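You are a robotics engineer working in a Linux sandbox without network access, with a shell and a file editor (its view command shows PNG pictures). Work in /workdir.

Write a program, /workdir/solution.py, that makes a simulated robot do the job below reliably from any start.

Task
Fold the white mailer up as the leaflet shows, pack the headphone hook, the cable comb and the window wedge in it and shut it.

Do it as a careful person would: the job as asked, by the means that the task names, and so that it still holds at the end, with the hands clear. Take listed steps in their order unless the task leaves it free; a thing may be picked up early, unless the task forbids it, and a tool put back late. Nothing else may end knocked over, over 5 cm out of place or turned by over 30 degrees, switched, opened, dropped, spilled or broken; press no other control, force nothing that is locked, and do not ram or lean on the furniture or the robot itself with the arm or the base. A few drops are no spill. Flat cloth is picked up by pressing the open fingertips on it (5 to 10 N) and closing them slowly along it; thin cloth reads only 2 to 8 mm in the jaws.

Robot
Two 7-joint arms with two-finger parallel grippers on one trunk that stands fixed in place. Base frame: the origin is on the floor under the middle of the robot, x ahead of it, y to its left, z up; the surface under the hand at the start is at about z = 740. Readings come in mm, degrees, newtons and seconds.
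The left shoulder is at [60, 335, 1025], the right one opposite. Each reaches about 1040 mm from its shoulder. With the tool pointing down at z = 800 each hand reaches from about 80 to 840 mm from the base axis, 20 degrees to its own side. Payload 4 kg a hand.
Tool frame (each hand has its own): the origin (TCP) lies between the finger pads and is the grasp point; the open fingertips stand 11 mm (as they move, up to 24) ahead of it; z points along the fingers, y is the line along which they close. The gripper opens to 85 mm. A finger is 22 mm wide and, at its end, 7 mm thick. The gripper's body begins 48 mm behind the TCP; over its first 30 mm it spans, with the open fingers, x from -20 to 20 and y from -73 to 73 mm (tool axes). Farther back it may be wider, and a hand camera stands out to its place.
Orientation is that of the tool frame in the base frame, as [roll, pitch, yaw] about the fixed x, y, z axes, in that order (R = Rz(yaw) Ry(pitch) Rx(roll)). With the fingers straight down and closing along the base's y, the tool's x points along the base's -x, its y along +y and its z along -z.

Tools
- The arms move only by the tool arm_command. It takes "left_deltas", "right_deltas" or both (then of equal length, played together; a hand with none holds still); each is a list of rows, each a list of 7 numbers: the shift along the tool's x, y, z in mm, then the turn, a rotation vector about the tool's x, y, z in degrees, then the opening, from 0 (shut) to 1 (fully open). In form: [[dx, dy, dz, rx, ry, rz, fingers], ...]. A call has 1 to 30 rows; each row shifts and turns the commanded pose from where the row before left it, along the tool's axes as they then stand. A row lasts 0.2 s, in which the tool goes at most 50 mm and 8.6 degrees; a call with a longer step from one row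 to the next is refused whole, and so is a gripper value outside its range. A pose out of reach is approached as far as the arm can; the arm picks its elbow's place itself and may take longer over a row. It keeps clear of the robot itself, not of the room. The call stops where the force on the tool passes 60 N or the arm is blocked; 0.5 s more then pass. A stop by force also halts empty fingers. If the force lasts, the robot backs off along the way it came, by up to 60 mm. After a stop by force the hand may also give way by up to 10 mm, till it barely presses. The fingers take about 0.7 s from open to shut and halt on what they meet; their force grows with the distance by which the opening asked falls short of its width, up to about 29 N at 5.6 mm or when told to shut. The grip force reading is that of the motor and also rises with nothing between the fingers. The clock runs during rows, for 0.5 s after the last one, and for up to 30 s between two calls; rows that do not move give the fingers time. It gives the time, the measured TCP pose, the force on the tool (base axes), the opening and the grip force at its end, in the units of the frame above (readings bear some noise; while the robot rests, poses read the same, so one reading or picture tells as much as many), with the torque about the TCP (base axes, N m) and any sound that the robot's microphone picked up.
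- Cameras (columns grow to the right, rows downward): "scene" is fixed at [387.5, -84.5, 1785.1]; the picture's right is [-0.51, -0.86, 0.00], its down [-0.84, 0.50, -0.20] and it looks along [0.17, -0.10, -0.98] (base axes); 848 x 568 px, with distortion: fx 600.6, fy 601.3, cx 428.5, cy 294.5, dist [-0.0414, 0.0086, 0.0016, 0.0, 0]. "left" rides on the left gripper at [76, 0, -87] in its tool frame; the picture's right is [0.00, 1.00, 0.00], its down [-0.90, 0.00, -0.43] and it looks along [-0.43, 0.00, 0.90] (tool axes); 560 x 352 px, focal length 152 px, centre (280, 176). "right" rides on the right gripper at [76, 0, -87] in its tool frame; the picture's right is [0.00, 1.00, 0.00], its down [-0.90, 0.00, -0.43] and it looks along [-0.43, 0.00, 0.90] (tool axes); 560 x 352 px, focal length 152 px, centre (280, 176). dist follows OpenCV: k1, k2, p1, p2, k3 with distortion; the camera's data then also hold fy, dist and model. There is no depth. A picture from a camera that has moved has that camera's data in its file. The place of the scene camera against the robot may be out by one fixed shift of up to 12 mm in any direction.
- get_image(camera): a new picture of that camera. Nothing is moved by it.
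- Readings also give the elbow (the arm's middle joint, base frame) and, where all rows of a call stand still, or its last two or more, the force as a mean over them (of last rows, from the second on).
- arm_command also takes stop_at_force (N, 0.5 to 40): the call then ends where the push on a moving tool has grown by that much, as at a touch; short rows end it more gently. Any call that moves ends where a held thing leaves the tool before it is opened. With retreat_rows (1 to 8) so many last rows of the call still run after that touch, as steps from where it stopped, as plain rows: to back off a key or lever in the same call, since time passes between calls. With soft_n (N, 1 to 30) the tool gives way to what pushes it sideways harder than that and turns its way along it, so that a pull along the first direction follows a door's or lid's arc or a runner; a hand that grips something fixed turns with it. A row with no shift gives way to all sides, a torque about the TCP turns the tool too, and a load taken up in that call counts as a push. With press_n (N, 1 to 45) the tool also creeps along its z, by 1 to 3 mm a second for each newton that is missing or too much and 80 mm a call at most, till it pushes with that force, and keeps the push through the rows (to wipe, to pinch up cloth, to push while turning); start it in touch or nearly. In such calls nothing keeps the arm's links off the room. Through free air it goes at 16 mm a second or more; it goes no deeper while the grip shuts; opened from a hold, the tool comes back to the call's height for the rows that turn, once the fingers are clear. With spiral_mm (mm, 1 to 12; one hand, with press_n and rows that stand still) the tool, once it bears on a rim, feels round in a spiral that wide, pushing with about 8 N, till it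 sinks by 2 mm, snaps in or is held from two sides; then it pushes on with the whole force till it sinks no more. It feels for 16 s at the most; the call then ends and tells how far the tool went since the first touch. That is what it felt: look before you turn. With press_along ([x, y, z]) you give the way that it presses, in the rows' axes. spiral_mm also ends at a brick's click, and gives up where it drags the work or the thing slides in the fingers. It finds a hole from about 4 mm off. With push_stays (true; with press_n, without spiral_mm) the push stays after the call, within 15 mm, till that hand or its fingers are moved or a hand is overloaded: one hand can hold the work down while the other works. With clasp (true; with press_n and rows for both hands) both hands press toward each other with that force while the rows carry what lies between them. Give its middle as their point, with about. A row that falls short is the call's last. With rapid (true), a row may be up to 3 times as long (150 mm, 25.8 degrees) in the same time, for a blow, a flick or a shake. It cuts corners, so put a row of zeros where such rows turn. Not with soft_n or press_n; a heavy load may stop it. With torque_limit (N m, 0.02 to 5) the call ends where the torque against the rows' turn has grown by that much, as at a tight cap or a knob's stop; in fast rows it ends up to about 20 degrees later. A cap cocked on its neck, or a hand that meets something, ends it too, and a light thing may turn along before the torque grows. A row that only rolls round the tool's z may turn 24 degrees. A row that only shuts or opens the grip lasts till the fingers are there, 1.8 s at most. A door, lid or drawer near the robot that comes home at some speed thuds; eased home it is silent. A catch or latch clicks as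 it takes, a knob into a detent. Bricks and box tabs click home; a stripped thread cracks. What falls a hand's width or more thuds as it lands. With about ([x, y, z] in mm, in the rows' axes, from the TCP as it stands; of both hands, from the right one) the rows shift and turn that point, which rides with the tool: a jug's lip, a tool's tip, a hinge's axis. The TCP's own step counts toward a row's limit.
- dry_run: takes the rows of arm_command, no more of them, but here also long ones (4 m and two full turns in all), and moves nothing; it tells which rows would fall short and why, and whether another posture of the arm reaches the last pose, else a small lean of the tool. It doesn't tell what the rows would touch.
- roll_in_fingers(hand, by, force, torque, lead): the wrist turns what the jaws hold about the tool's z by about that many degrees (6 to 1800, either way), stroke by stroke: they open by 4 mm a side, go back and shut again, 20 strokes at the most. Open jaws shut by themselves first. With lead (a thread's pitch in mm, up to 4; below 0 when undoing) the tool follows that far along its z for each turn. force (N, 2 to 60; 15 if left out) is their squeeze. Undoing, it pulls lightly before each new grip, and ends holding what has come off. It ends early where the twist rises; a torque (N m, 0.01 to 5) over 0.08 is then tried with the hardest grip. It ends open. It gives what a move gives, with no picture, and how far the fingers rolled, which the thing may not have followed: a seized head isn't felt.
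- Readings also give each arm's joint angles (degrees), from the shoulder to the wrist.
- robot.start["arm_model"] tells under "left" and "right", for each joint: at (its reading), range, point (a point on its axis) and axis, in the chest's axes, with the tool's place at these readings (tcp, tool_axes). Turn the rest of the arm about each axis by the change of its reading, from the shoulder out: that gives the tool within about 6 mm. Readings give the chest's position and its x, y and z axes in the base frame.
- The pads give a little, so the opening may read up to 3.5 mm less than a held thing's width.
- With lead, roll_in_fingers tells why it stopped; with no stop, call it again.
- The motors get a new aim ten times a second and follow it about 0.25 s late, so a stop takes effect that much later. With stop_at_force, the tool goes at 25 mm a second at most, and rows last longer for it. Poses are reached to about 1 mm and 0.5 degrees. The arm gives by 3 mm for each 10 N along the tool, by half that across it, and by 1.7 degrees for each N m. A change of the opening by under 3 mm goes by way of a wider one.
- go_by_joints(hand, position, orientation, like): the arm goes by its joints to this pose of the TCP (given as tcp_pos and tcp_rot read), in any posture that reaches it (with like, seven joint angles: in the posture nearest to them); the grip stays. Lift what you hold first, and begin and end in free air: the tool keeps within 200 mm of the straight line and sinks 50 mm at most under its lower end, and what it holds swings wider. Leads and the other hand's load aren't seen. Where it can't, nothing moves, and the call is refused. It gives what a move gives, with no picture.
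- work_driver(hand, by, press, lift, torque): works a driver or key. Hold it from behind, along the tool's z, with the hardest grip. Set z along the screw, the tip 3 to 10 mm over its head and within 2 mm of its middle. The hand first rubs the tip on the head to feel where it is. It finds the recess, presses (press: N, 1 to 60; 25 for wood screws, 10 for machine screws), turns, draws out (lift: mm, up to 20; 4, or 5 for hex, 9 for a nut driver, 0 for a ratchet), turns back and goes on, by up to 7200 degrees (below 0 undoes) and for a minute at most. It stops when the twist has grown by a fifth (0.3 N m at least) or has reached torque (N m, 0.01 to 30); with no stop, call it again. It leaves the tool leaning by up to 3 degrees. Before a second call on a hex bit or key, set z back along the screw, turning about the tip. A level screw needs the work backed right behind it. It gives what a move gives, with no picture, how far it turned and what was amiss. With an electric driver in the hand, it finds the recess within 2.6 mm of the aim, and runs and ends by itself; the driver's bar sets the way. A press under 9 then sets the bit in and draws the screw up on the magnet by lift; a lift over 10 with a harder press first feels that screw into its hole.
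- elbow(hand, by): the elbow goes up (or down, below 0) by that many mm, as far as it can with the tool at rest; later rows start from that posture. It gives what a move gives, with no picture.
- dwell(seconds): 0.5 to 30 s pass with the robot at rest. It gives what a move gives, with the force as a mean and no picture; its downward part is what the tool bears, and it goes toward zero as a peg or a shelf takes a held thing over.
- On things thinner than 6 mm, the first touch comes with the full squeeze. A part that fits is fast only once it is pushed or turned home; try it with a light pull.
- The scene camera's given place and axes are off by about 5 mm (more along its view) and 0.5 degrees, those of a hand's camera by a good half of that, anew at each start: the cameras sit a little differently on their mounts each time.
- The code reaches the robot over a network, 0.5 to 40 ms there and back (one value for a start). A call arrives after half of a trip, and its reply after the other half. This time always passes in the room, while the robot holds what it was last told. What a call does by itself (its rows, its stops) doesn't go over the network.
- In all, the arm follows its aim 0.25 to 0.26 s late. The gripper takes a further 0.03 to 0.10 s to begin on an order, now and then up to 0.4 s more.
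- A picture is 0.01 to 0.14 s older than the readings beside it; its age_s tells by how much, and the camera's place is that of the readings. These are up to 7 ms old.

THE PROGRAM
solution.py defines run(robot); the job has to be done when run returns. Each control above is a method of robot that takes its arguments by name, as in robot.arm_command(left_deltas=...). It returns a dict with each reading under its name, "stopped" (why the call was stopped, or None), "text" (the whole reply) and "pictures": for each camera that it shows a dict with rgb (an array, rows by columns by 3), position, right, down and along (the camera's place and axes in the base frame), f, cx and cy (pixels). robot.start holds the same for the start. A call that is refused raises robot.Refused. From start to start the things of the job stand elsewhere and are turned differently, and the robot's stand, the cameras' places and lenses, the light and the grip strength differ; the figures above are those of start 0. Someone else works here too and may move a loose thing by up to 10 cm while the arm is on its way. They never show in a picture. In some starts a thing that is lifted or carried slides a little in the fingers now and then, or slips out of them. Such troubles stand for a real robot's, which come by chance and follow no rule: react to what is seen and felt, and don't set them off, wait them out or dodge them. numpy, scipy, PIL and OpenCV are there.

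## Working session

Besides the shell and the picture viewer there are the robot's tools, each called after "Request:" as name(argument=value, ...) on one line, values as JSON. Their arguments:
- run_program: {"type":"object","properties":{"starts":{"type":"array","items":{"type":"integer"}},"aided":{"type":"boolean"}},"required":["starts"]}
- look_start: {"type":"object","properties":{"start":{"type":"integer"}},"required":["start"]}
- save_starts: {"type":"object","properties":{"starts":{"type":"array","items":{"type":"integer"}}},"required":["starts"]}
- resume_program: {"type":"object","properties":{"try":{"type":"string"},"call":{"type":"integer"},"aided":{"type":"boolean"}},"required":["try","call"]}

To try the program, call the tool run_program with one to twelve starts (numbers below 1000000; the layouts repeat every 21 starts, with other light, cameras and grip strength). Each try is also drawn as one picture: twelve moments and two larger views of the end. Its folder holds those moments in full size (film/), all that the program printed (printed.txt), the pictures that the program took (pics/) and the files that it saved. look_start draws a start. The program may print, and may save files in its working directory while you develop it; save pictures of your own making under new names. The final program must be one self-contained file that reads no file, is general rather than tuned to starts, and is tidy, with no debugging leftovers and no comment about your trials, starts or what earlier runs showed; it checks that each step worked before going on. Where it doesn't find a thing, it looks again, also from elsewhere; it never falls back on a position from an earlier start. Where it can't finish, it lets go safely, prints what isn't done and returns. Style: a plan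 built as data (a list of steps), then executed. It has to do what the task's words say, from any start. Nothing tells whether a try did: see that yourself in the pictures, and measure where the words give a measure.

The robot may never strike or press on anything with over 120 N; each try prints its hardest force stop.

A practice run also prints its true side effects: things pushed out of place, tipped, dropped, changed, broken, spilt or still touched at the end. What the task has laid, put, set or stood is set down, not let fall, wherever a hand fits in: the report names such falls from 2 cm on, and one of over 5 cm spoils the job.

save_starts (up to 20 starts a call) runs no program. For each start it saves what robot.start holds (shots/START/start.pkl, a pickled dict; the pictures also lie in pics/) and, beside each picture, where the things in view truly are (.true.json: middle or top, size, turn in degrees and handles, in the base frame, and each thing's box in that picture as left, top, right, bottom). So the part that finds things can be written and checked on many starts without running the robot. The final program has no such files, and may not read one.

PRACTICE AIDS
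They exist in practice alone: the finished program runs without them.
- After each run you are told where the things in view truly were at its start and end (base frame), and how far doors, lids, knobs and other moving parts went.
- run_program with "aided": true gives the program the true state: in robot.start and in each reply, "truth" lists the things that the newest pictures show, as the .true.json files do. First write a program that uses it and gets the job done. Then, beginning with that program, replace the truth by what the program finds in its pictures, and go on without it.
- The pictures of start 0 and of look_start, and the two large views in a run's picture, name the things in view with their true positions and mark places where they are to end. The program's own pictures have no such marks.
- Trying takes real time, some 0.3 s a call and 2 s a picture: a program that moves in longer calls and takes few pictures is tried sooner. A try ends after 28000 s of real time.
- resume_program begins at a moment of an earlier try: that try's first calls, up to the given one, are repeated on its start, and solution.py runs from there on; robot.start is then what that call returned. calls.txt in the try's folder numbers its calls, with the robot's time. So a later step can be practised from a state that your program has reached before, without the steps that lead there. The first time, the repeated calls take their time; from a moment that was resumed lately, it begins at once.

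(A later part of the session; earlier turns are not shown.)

View /workdir/tmp/leaf0.png

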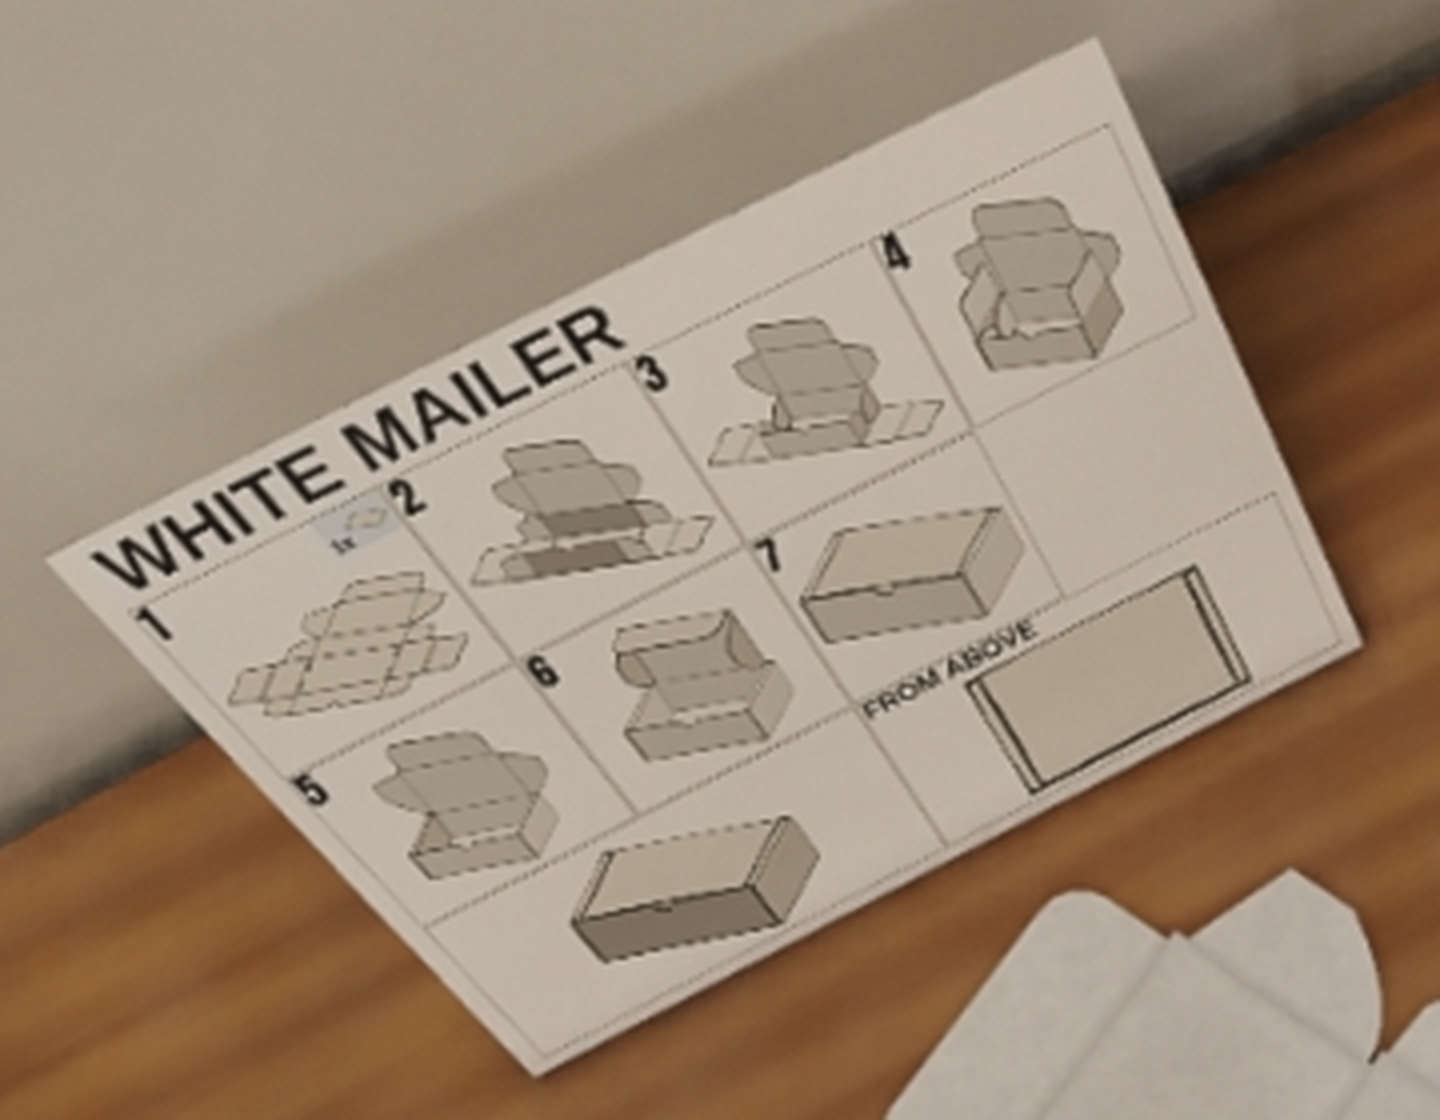

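View /workdir/tmp/blank0.png

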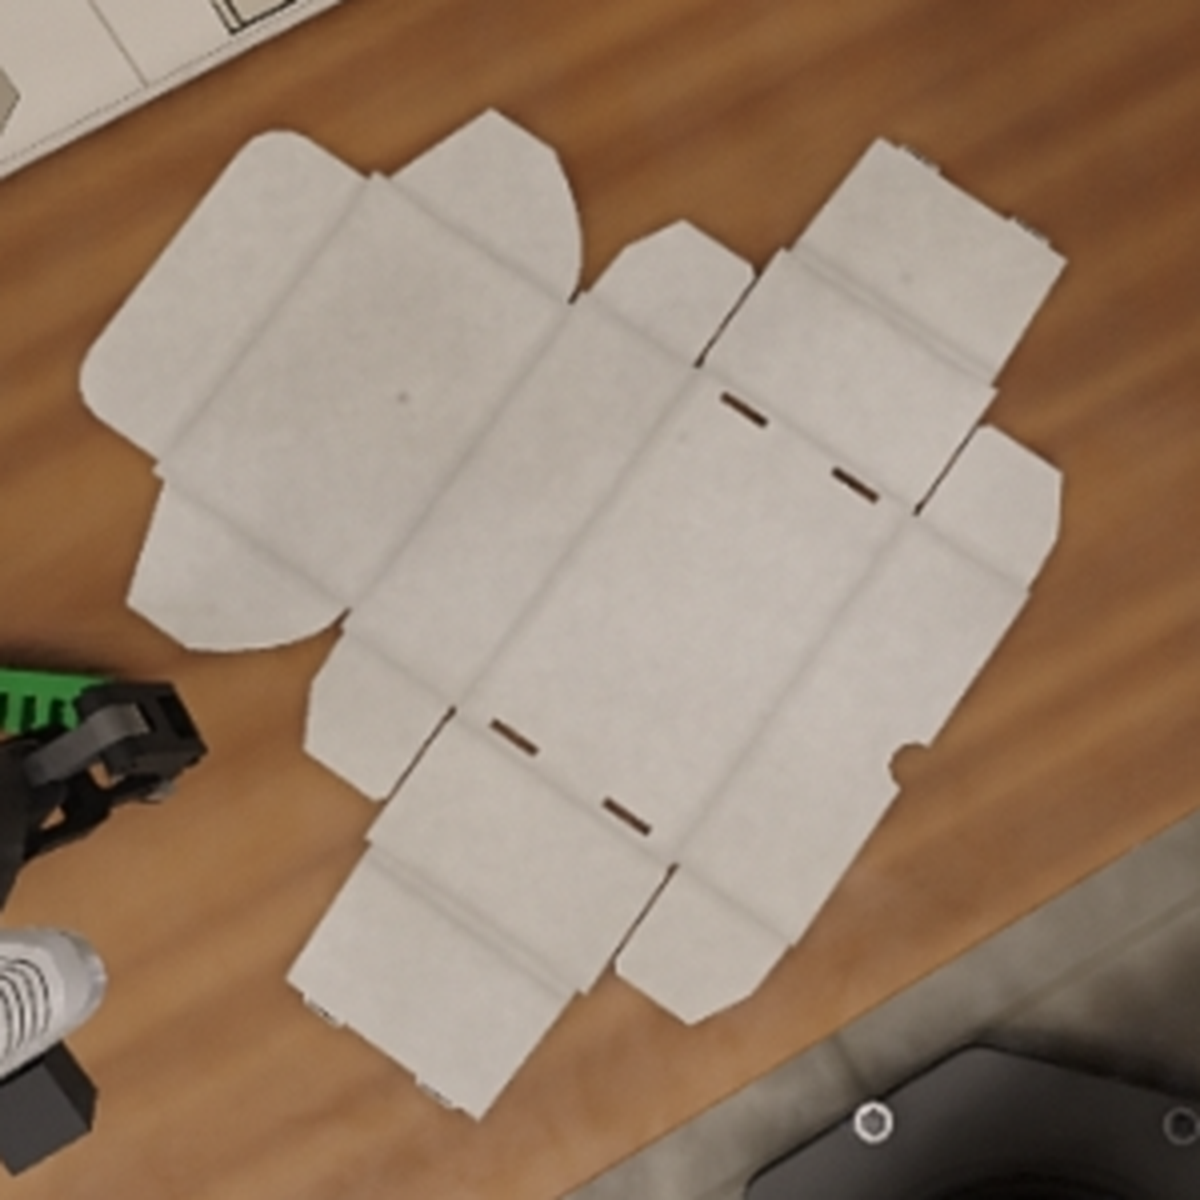

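View /workdir/tmp/all0.png

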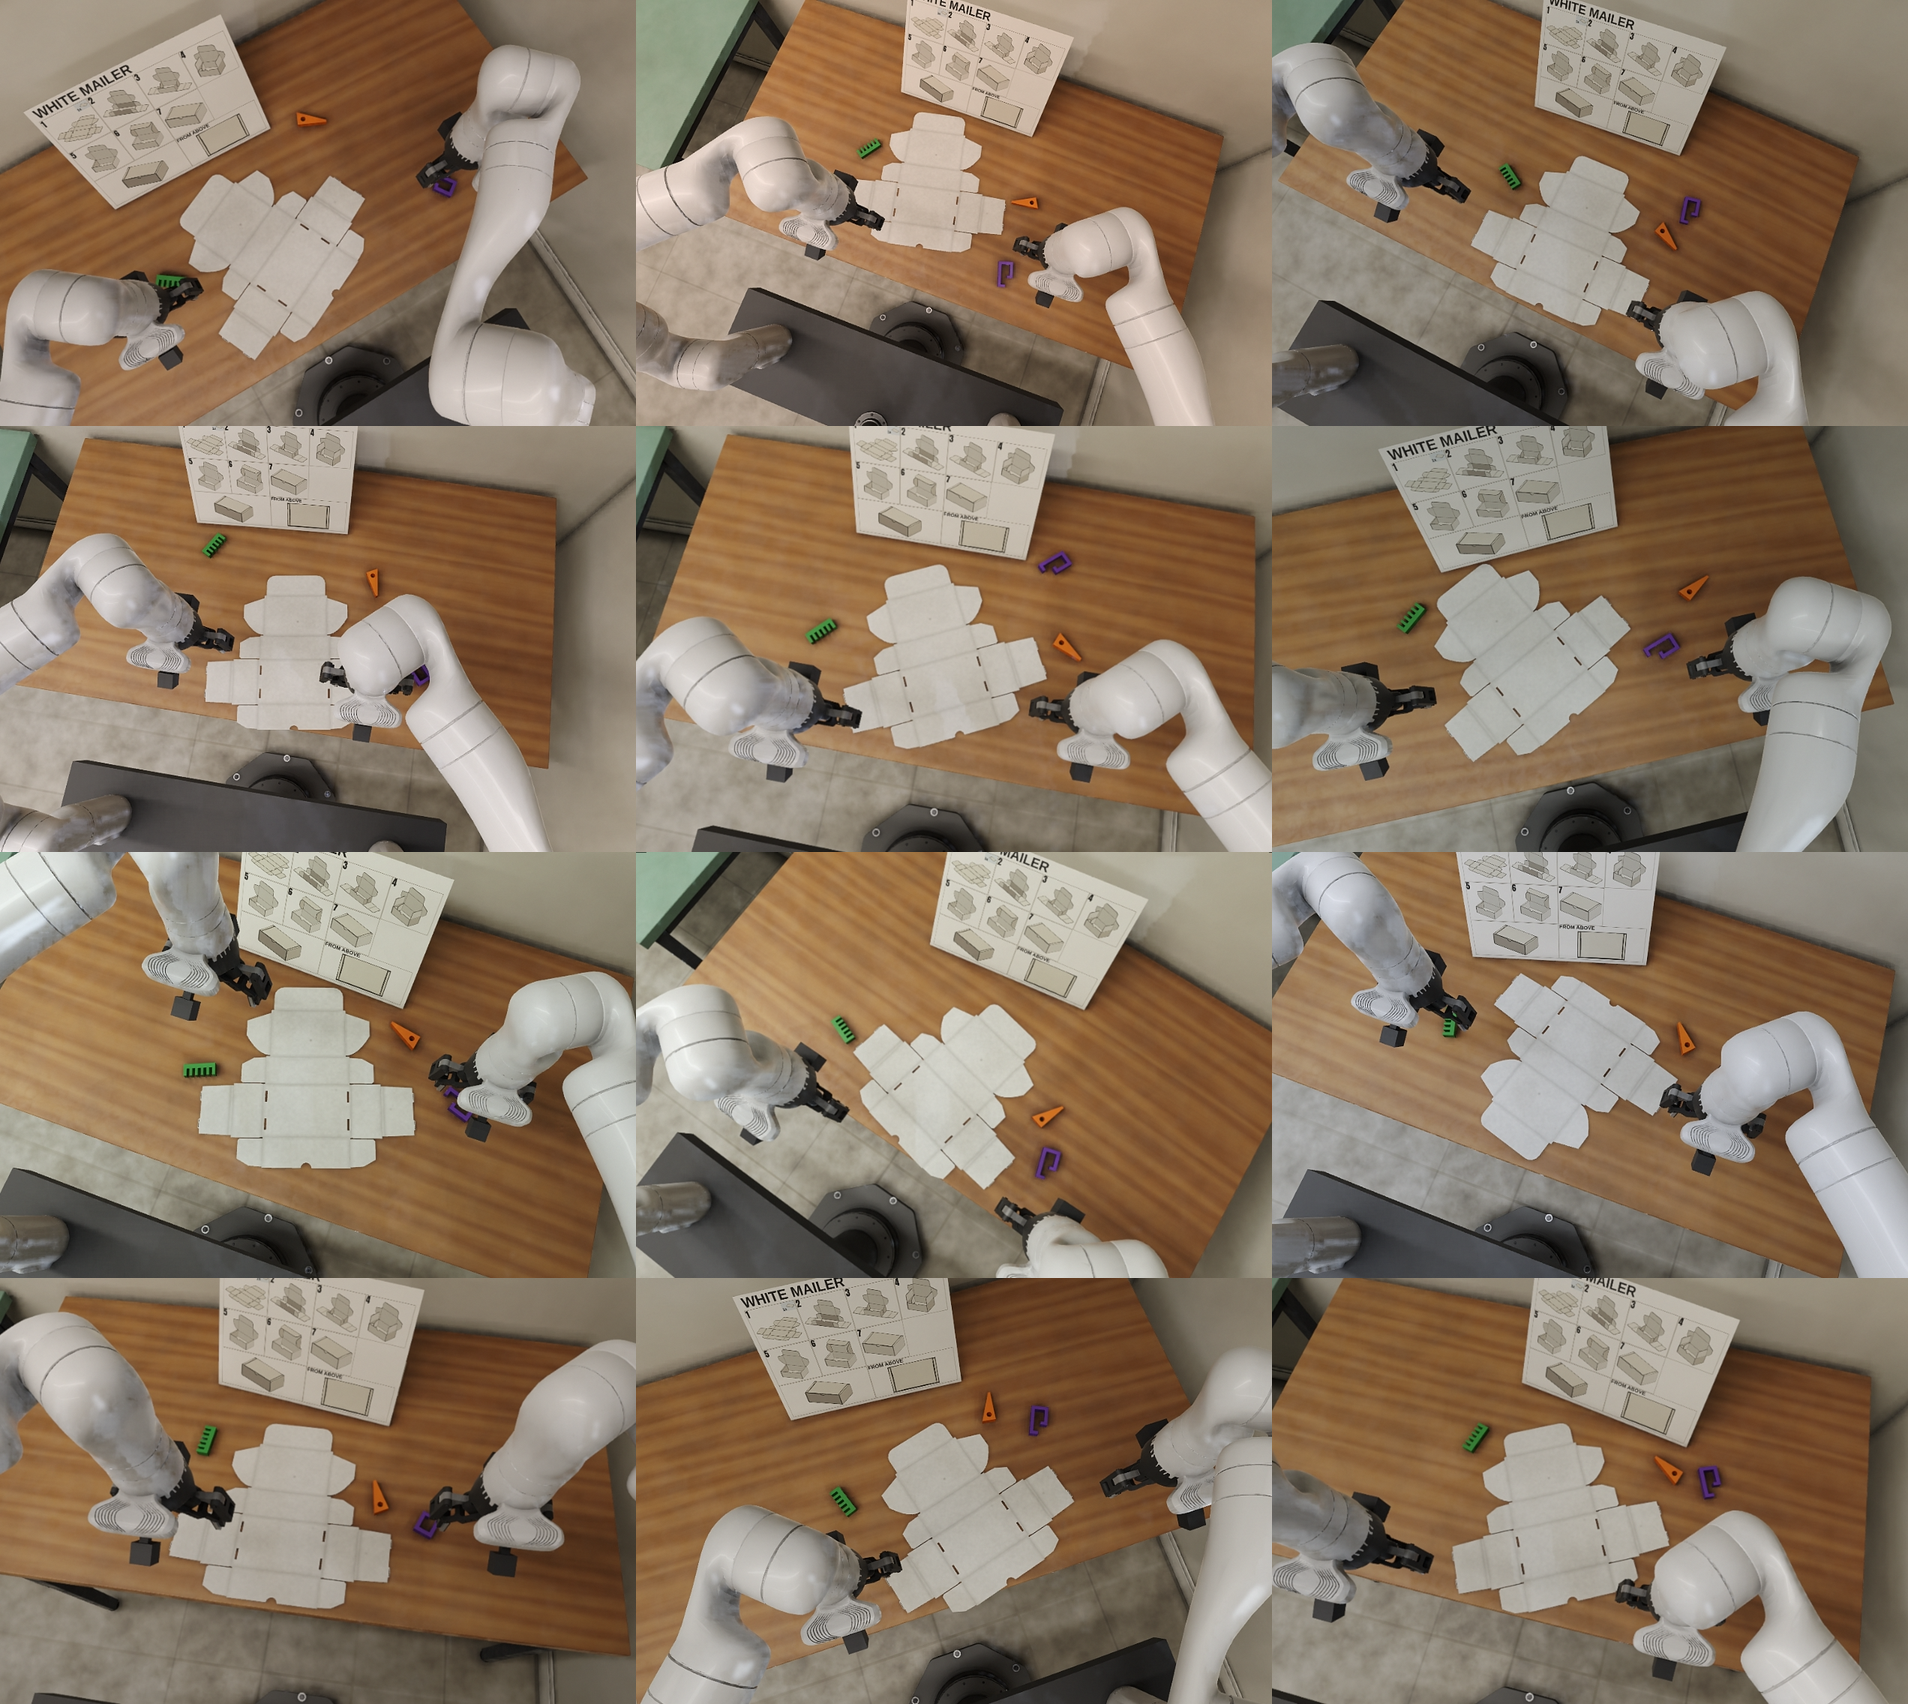

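View /workdir/tmp/all1.png

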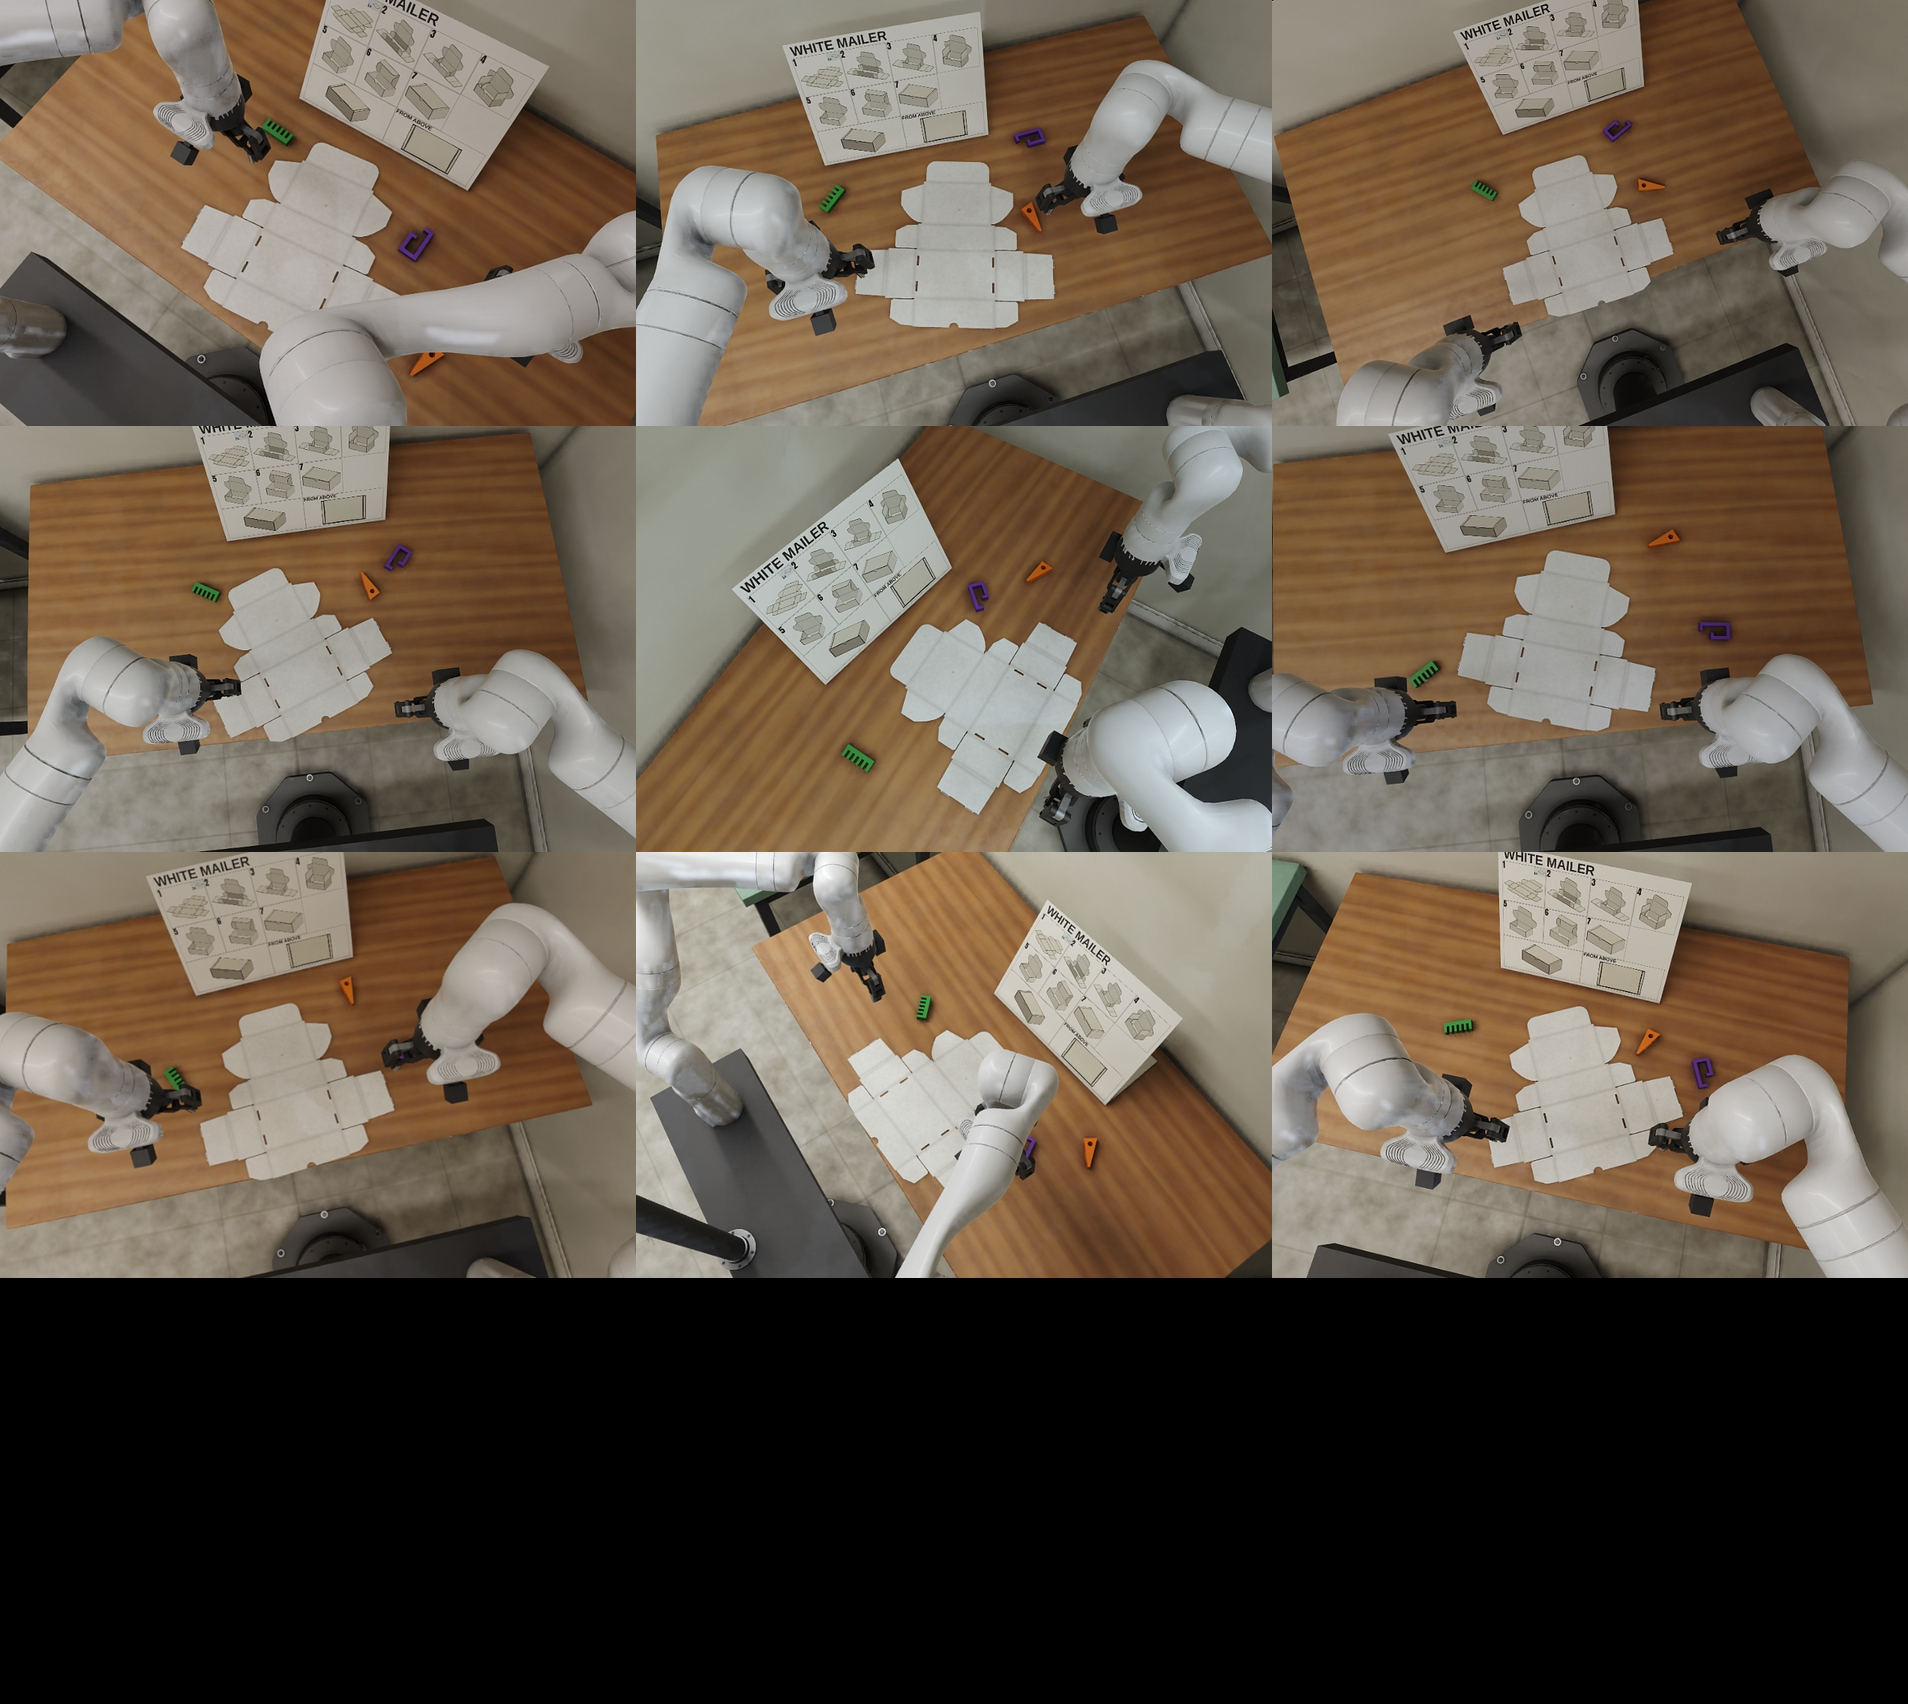

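```bash
cd /workdir; cat > geo0.py <<'E'
import json,pickle,numpy as np,cv2
from collections import defaultdict
def proj(cam,P):
    P=np.asarray(P,float)-np.asarray(cam['position'])
    x=P@cam['right']/(P@cam['along']); y=P@cam['down']/(P@cam['along'])
    if 'dist' in cam:
        k1,k2,p1,p2,k3=cam['dist']; r2=x*x+y*y; k=1+k1*r2+k2*r2**2+k3*r2**3
        x,y=x*k+2*p1*x*y+p2*(r2+2*x*x), y*k+p1*(r2+2*y*y)+2*p2*x*y
    return np.stack([cam['cx']+cam['f']*x,cam['cy']+cam.get('fy',cam['f'])*y],-1)
acc=defaultdict(list); ims=[]
for i in range(21):
    th={}
    for c in ['scene','left','right']:
        for t in json.load(open(f'/workdir/shots/{i}/pics/000_{c}.true.json'))['things']: th[t['name']]=t
    m=th['white mailer']; a=np.radians(m['yaw']); R=np.array([[np.cos(a),-np.sin(a),0],[np.sin(a),np.cos(a),0],[0,0,1]]); c=np.array(m['centre']); c[2]=740
    for n,t in th.items():
        if 'pivot' in t:
            acc[n].append(np.r_[(np.array(t['pivot'])-c)@R,(np.array(t['centre'])-c)@R,np.array(t['axis'])@R])
    st=pickle.load(open(f'shots/{i}/start.pkl','rb')); cam=st['pictures']['scene']
    s=2.5
    u,v=np.meshgrid(np.arange(-250*s,250*s)/s,np.arange(300*s,-150*s,-1)/s)
    P=np.stack([u,v,u*0+3],-1)@R.T+c
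    p=proj(cam,P).astype(np.float32)
    ims.append(cv2.remap(cam['rgb'],p[...,0],p[...,1],cv2.INTER_CUBIC))
    print(i,st['left_tcp_pos'],st['left_tcp_rot'],st['right_tcp_pos'],st['right_tcp_rot'],cam['position'])
for n,v in acc.items(): print(n,len(v),np.round(np.mean(v,0),1))
ref=ims[4]; g=lambda im:cv2.GaussianBlur(np.clip((im[...,2].astype(np.float32)/(im[...,0]+1.)),0,1).astype(np.float32),(0,0),2)
out=[];Ws=[]
mask=np.zeros(ref.shape[:2],np.uint8); m0=(g(ref)>0.8).astype(np.uint8); n,l=cv2.connectedComponents(m0); mask=cv2.dilate((l==l[750,625]).astype(np.uint8),np.ones((41,41),np.uint8))
for i in [0,2,4,5,6,7,10,11,13,14,16,17,18]:
    W=np.eye(3,dtype=np.float32)
    try:
        cc,W=cv2.findTransformECC(g(ref),g(ims[i]),W,cv2.MOTION_HOMOGRAPHY,(3,100,1e-6),mask,5)
    except Exception as e: print(i,'fail'); continue
    Ws.append(W)
    print(i,cc)
    out.append(cv2.warpPerspective(ims[i],W,ref.shape[1::-1],flags=cv2.INTER_CUBIC|cv2.WARP_INVERSE_MAP).astype(np.float32))
Wm=np.mean(Ws,0)
M=np.median(out,0); M=cv2.warpPerspective(M,Wm,ref.shape[1::-1],flags=cv2.INTER_CUBIC)
np.save('tmp/blank_mean.npy',M)
M=np.clip((M-60)*1.6,0,255).astype(np.uint8).copy()
for x in range(-250,251,10):
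    cv2.line(M,(int((x+250)*s),0),(int((x+250)*s),12 if x%50 else 2000),(0,120,255),1)
    if x%50==0: cv2.putText(M,str(x),(int((x+250)*s)+2,26),0,0.5,(255,255,0),1)
for y in range(-150,301,10):
    cv2.line(M,(0,int((300-y)*s)),(12 if y%50 else 2000,int((300-y)*s)),(0,120,255),1)
    if y%50==0: cv2.putText(M,str(y),(14,int((300-y)*s)-2),0,0.5,(255,255,0),1)
cv2.imwrite('tmp/blank_mean.png',M[...,::-1])
E
python3 geo0.py
```

```text
0 [523.7, 145.0, 1011.1] [180.0, 0.0, -180.0] [484.3, -398.5, 1023.4] [180.0, 0.1, -180.0] [ 387.5  -84.5 1785.1]
1 [431.6, 158.7, 1061.5] [180.0, 0.0, 180.0] [490.5, -234.3, 1005.3] [180.0, 0.1, 179.9] [ 387.4  -81.5 1743.3]
2 [511.3, 183.8, 1049.6] [-180.0, 0.0, -180.0] [463.1, -284.5, 1048.5] [180.0, 0.0, 179.9] [ 434.5 -156.5 1717.6]
3 [447.3, 106.0, 1053.1] [-180.0, 0.0, 180.0] [414.8, -198.9, 1078.7] [-180.0, 0.0, -180.0] [ 321.9 -143.7 1777.8]
4 [428.6, 166.4, 1066.0] [180.0, 0.0, -180.0] [495.5, -223.6, 1011.9] [-180.0, 0.1, 179.9] [ 398.   -51.7 1757.1]
5 [520.7, 155.3, 1039.9] [180.0, 0.0, 180.0] [476.0, -363.9, 1027.0] [-180.0, 0.1, -180.0] [ 429.8 -126.7 1750.2]
6 [538.7, 71.4, 1081.5] [-180.0, 0.0, 180.0] [533.2, -330.3, 991.1] [180.0, 0.1, 180.0] [ 289.  -160.6 1723.7]
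7 [442.6, 124.5, 1076.1] [-180.0, 0.0, 180.0] [464.5, -282.1, 1069.5] [180.0, 0.0, -180.0] [ 486.4 -122.  1770.7]
8 [500.5, 211.8, 1020.7] [180.0, 0.0, 180.0] [481.6, -252.2, 1014.4] [180.0, 0.0, 179.9] [ 299.4 -128.3 1730.4]
9 [435.7, 146.6, 1064.7] [180.0, 0.0, -180.0] [479.6, -255.8, 1047.1] [180.0, 0.1, 179.9] [ 240.2  -62.2 1674.7]
10 [454.3, 71.3, 1068.1] [-180.0, 0.0, 180.0] [461.6, -390.4, 1066.1] [-180.0, 0.1, -180.0] [ 369.3  -57.  1757.7]
11 [443.0, 122.7, 1065.5] [-179.9, 0.0, 179.9] [472.4, -268.8, 1008.5] [-180.0, 0.1, 179.9] [ 385.2 -183.1 1698. ]
12 [520.7, 154.9, 995.0] [180.0, 0.0, -179.9] [549.9, -363.9, 972.6] [-180.0, 0.1, -180.0] [ 305.2 -167.4 1726.8]
13 [478.8, 256.4, 1049.9] [-180.0, 0.0, 180.0] [513.2, -178.7, 982.1] [180.0, 0.0, 180.0] [ 283.1  107.3 1722.4]
14 [506.2, 197.9, 1051.3] [-180.0, 0.0, -180.0] [525.8, -342.0, 1012.1] [180.0, 0.1, 180.0] [ 571.1  -36.5 1756.9]
15 [530.4, 118.8, 1018.3] [-180.0, 0.0, -180.0] [464.5, -282.1, 1026.9] [180.0, 0.0, 179.9] [ 476.9  -85.3 1747.8]
16 [441.1, 129.3, 1045.9] [-180.0, 0.0, -180.0] [492.5, -229.7, 986.8] [-180.0, 0.0, -180.0] [ 550.   260.2 1680.9]
17 [507.8, 193.5, 1037.8] [-180.0, 0.0, 180.0] [471.4, -270.6, 1050.7] [180.0, 0.1, 179.9] [ 495.6  -88.7 1797.3]
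18 [499.8, 212.7, 1023.0] [-179.9, 0.0, 180.0] [494.5, -226.3, 1051.2] [-180.0, 0.1, 179.9] [ 329.8  -28.3 1686.7]
19 [477.6, 259.1, 1038.7] [179.9, 0.0, -180.0] [505.1, -200.8, 1041.8] [-180.0, 0.1, 179.9] [ 272.7 -411.  2037. ]
20 [446.5, 110.4, 1054.3] [-180.0, 0.0, -180.0] [486.3, -243.2, 1055.9] [-180.0, 0.1, 179.9] [ 373.6 -115.5 1721.7]
white mailer left back ear 19 [ -89.9   88.7    1.  -115.    86.6    1.    -0.     1.     0. ]
white mailer left inner wall 20 [-1.630e+02 -0.000e+00  1.000e+00 -1.942e+02  1.000e-01  1.000e+00
  0.000e+00  1.000e+00  0.000e+00]
white mailer left wall top 21 [-1.562e+02 -1.000e-01  1.000e+00 -1.597e+02 -0.000e+00  1.000e+00
  0.000e+00  1.000e+00  0.000e+00]
white mailer left lid wing 11 [ -81.8  173.     1.  -105.1  174.9    1.     0.     1.     0. ]
white mailer left outer wall 21 [ -93.3    0.     1.  -125.     0.     1.     0.     1.     0. ]
white mailer back wall 9 [ 0.1 56.4  1.  -0.  88.   1.   1.   0.   0. ]
white mailer right inner wall 20 [ 1.631e+02  2.000e-01  1.000e+00  1.940e+02  1.000e-01  1.000e+00
  0.000e+00 -1.000e+00  0.000e+00]
white mailer right front ear 19 [ 89.9 -88.6   1.  114.9 -86.7   1.    0.   -1.    0. ]
white mailer lid 4 [  0.8 119.5   1.    1.  174.3   1.    1.   -0.    0. ]
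white mailer left front ear 19 [ -90.   -88.7    1.  -115.1  -86.6    1.    -0.     1.     0. ]
white mailer right wall top 21 [ 1.563e+02  0.000e+00  1.000e+00  1.598e+02  1.000e-01  1.000e+00
 -0.000e+00 -1.000e+00  0.000e+00]
white mailer right outer wall 18 [ 93.2   0.2   1.  125.1   0.2   1.    0.   -1.    0. ]
white mailer front wall 9 [  0.  -56.4   1.    0.2 -87.6   1.   -1.   -0.    0. ]
white mailer right back ear 14 [ 89.8  88.7   1.  114.9  86.8   1.   -0.   -1.    0. ]
white mailer right lid wing 4 [ 82.  172.1   1.  105.2 174.6   1.   -0.   -1.    0. ]
white mailer tuck flap 2 [  1.5 228.8   1.    1.3 256.6   1.    1.   -0.    0. ]
0 0.9695852455108566
2 0.9473384644134536
4 0.9999999989125842
5 0.9747431614735005
6 0.9770852967686898
7 0.9443053972233276
10 0.9324367150034611
11 0.9235172368715412
13 0.950810946881986
14 0.9106704206882702
16 0.9324343160715945
17 0.9560535487914764
18 0.9714906223845008
```

View /workdir/tmp/blank_mean.png

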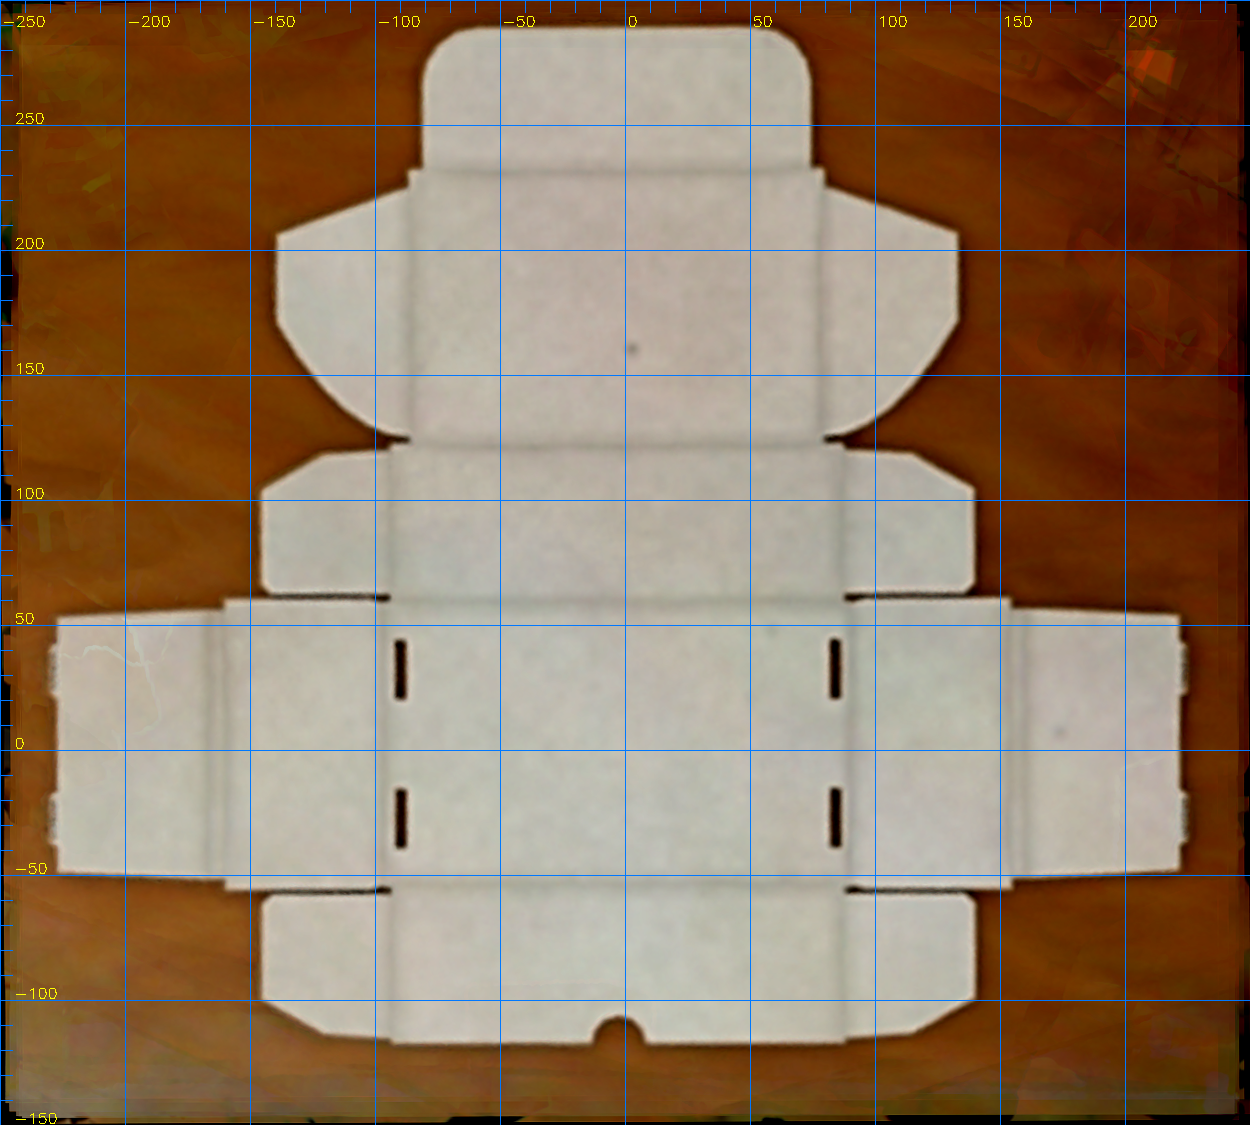

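```bash
cd /workdir; python3 -c "
import importlib.util as u
for m in ['numpy','scipy','cv2','PIL','matplotlib','numba','skimage']: print(m, u.find_spec(m) is not None)"; which gcc g++ cc
cat > lib0.py <<'E'
import numpy as np, time, pickle
from scipy.spatial.transform import Rotation as Rot
np.set_printoptions(precision=1, suppress=True, linewidth=200)
A=lambda *a: np.array(a,float)
def unit(v): v=np.asarray(v,float); return v/np.linalg.norm(v)
def frame(z,x):
    z=unit(z); x=np.asarray(x,float); x=unit(x-z*(x@z)); return np.stack([x,np.cross(z,x),z],1)
def rot(axis,deg): return Rot.from_rotvec(unit(axis)*np.radians(deg)).as_matrix()
def tipz(g):
    y=37.0-(85.4-85.4*g)/2
    return 11.0+np.sqrt(57.5**2-y*y)-44.0
SH={'left':0,'right':1}
NAMES={'front wall':'F','back wall':'B','left front ear':'eFL','right front ear':'eFR','left back ear':'eBL','right back ear':'eBR','left outer wall':'OL','left wall top':'TL','left inner wall':'IL','right outer wall':'OR','right wall top':'TR','right inner wall':'IR','lid':'L','left lid wing':'WL','right lid wing':'WR','tuck flap':'T'}
class Rig:
    def __init__(s,robot):
        s.r=robot; s.last=robot.start; s.cmd={}; s.g={}; s.n=0; s.th={}
        for h in SH:
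            s.cmd[h]=s.meas(h); s.g[h]=float(np.clip(s.last[h+'_gripper_width']/85,0,1))
            if s.g[h]<0.05: s.g[h]=0.0
        s.O=A(0,0,740); s.B=np.eye(3); s.see(robot.start)
    def see(s,r):
        t=r.get('truth')
        if t is None: return
        if isinstance(t,dict): t=t.get('things',t)
        s.fresh=set()
        for x in t: s.th[x['name']]=x; s.fresh.add(x['name'])
    def angles(s):
        return ' '.join(f"{v}={s.th['white mailer '+k]['now']:.0f}" for k,v in NAMES.items() if 'white mailer '+k in s.fresh)
    def look(s,label='',cams=('scene',)):
        for c in cams:
            r=s.r.get_image(camera=c); s.see(r)
            m=s.th.get('white mailer')
            print('LOOK',label,c,s.angles(),'| box',m['centre'],m['yaw'],m['tilt'])
        return r
    def setbox(s):
        m=s.th['white mailer']; s.O=A(m['centre'][0],m['centre'][1],740); s.B=rot([0,0,1],m['yaw'])
    def meas(s,h):
        return A(*s.last[h+'_tcp_pos']),Rot.from_euler('xyz',s.last[h+'_tcp_rot'],degrees=True).as_matrix()
    def tip(s,h):
        p,R=s.meas(h); return s.B.T@(p+R[:,2]*tipz(s.last[h+'_gripper_width']/85.4)-s.O)
    def force(s,h): return s.B.T@A(*s.last[h+'_contact_force'])
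    def W(s,tip,R,g=0.0,off=(0,0,0)):
        """pose in base frame from fingertip place (box frame); off = point on the tool, from the middle of the tips"""
        Rw=s.B@R
        return (s.O+s.B@np.asarray(tip,float)-Rw@(A(0,0,tipz(g))+A(*off)),Rw,g)
    def go(s,left=None,right=None,v=30,w=8,label='',**kw):
        paths={h:p for h,p in (('left',left),('right',right)) if p is not None}
        paths={h:([p] if isinstance(p,tuple) else p) for h,p in paths.items()}
        n=max(len(p) for p in paths.values())
        cur={h:(*s.cmd[h],s.g[h]) for h in paths}; seq={h:[] for h in paths}
        for i in range(n):
            tg={h:p[min(i,len(p)-1)] for h,p in paths.items()}
            k=1
            for h in paths:
                k=max(k,int(np.ceil(np.linalg.norm(tg[h][0]-cur[h][0])/v-1e-6)),int(np.ceil(np.degrees(Rot.from_matrix(cur[h][1].T@tg[h][1]).magnitude())/w-1e-6)))
            for h in paths:
                rv=Rot.from_matrix(cur[h][1].T@tg[h][1]).as_rotvec()
                for j in range(1,k+1):
                    f=j/k; seq[h].append((cur[h][0]+(tg[h][0]-cur[h][0])*f,cur[h][1]@Rot.from_rotvec(rv*f).as_matrix(),cur[h][2]+(tg[h][2]-cur[h][2])*f))
                cur[h]=tg[h]
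        N=len(next(iter(seq.values())))
        for a in range(0,N,30):
            args={}
            for h in paths:
                p,R=s.cmd[h]; rows=[]
                for q,Q,g in seq[h][a:a+30]:
                    rows.append([*map(float,R.T@(q-p)),*map(float,Rot.from_matrix(R.T@Q).as_rotvec(degrees=True)),float(g)]); p,R=q,Q
                args[h+'_deltas']=rows; s.cmd[h]=(p,R); s.g[h]=g
            t0=time.time()
            s.last=s.r.arm_command(**args,**kw); s.n+=1
            if s.last.get('pictures'): s.see(s.last)
            s.report(label,paths,time.time()-t0)
            if s.last['stopped'] or 'press_n' in kw or 'soft_n' in kw:
                for h in paths: s.cmd[h]=s.meas(h)
            if s.last['stopped']: break
        return s.last
    def report(s,label,hands=SH,dt=0):
        o=f"{s.n} {label} t={s.last['time_s']:.1f} ({dt:.1f})"
        for h in hands:
            o+=f" | {h[0].upper()} tip{s.tip(h)} err{s.B.T@(s.meas(h)[0]-s.cmd[h][0])} F{s.force(h)} g{s.last[h+'_gripper_width']:.1f}"
        extra=[l for l in s.last['text'].split('\n') if not l.startswith(('left_','right_','time_s','chest'))]
        print(o,*extra)
E
cat > e1.py <<'E'
def run(robot):
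    s=Rig(robot); s.setbox(); print(robot.start.keys()); print(s.angles())
    D=frame([0,0,-1],[0,-1,0])
    RL=frame([0.5,0,-0.87],[0,-1,0])
    s.go(left=s.W([-20,0,100],RL),right=s.W([240,0,100],D),label='approach')
    print(s.last['text'], s.last.keys(), s.last['pictures'].keys())
    s.go(left=s.W([20,0,15],RL),right=s.W([240,0,12],D),label='down')
    s.go(right=s.W([240,0,-6],D),v=1,stop_at_force=3,label='touch table')
    print(s.last['text'])
    s.go(right=(*s.cmd['right'],0),label='still')
    s.go(left=s.W([20,0,-3],RL),v=1,stop_at_force=8,label='touch floor')
    s.go(left=(*s.cmd['left'],0),label='still')
    s.go(right=s.W([240,0,0.7],D),label='lift')
    for x in [236,234,233,232,231,230,229]:
        s.go(right=s.W([x,0,0.7],D),label='in')
    s.look('pushed',('scene','right'))
    for a in [3,6,10,20,30]:
        r=61.5-3
        s.go(right=s.W([163+8+r*np.cos(np.radians(a)),0,0.7+r*np.sin(np.radians(a))],D),v=2,label='arc')
        s.look(str(a))
E
cat lib0.py e1.py > solution.py
```

```text
numpy True
scipy True
cv2 True
PIL True
matplotlib False
numba False
skimage Falsewhich: no gcc in (/usr/local/sbin:/usr/local/bin:/usr/sbin:/usr/bin:/sbin:/bin)
which: no g++ in (/usr/local/sbin:/usr/local/bin:/usr/sbin:/usr/bin:/sbin:/bin)
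which: no cc in (/usr/local/sbin:/usr/local/bin:/usr/sbin:/usr/bin:/sbin:/bin)
```

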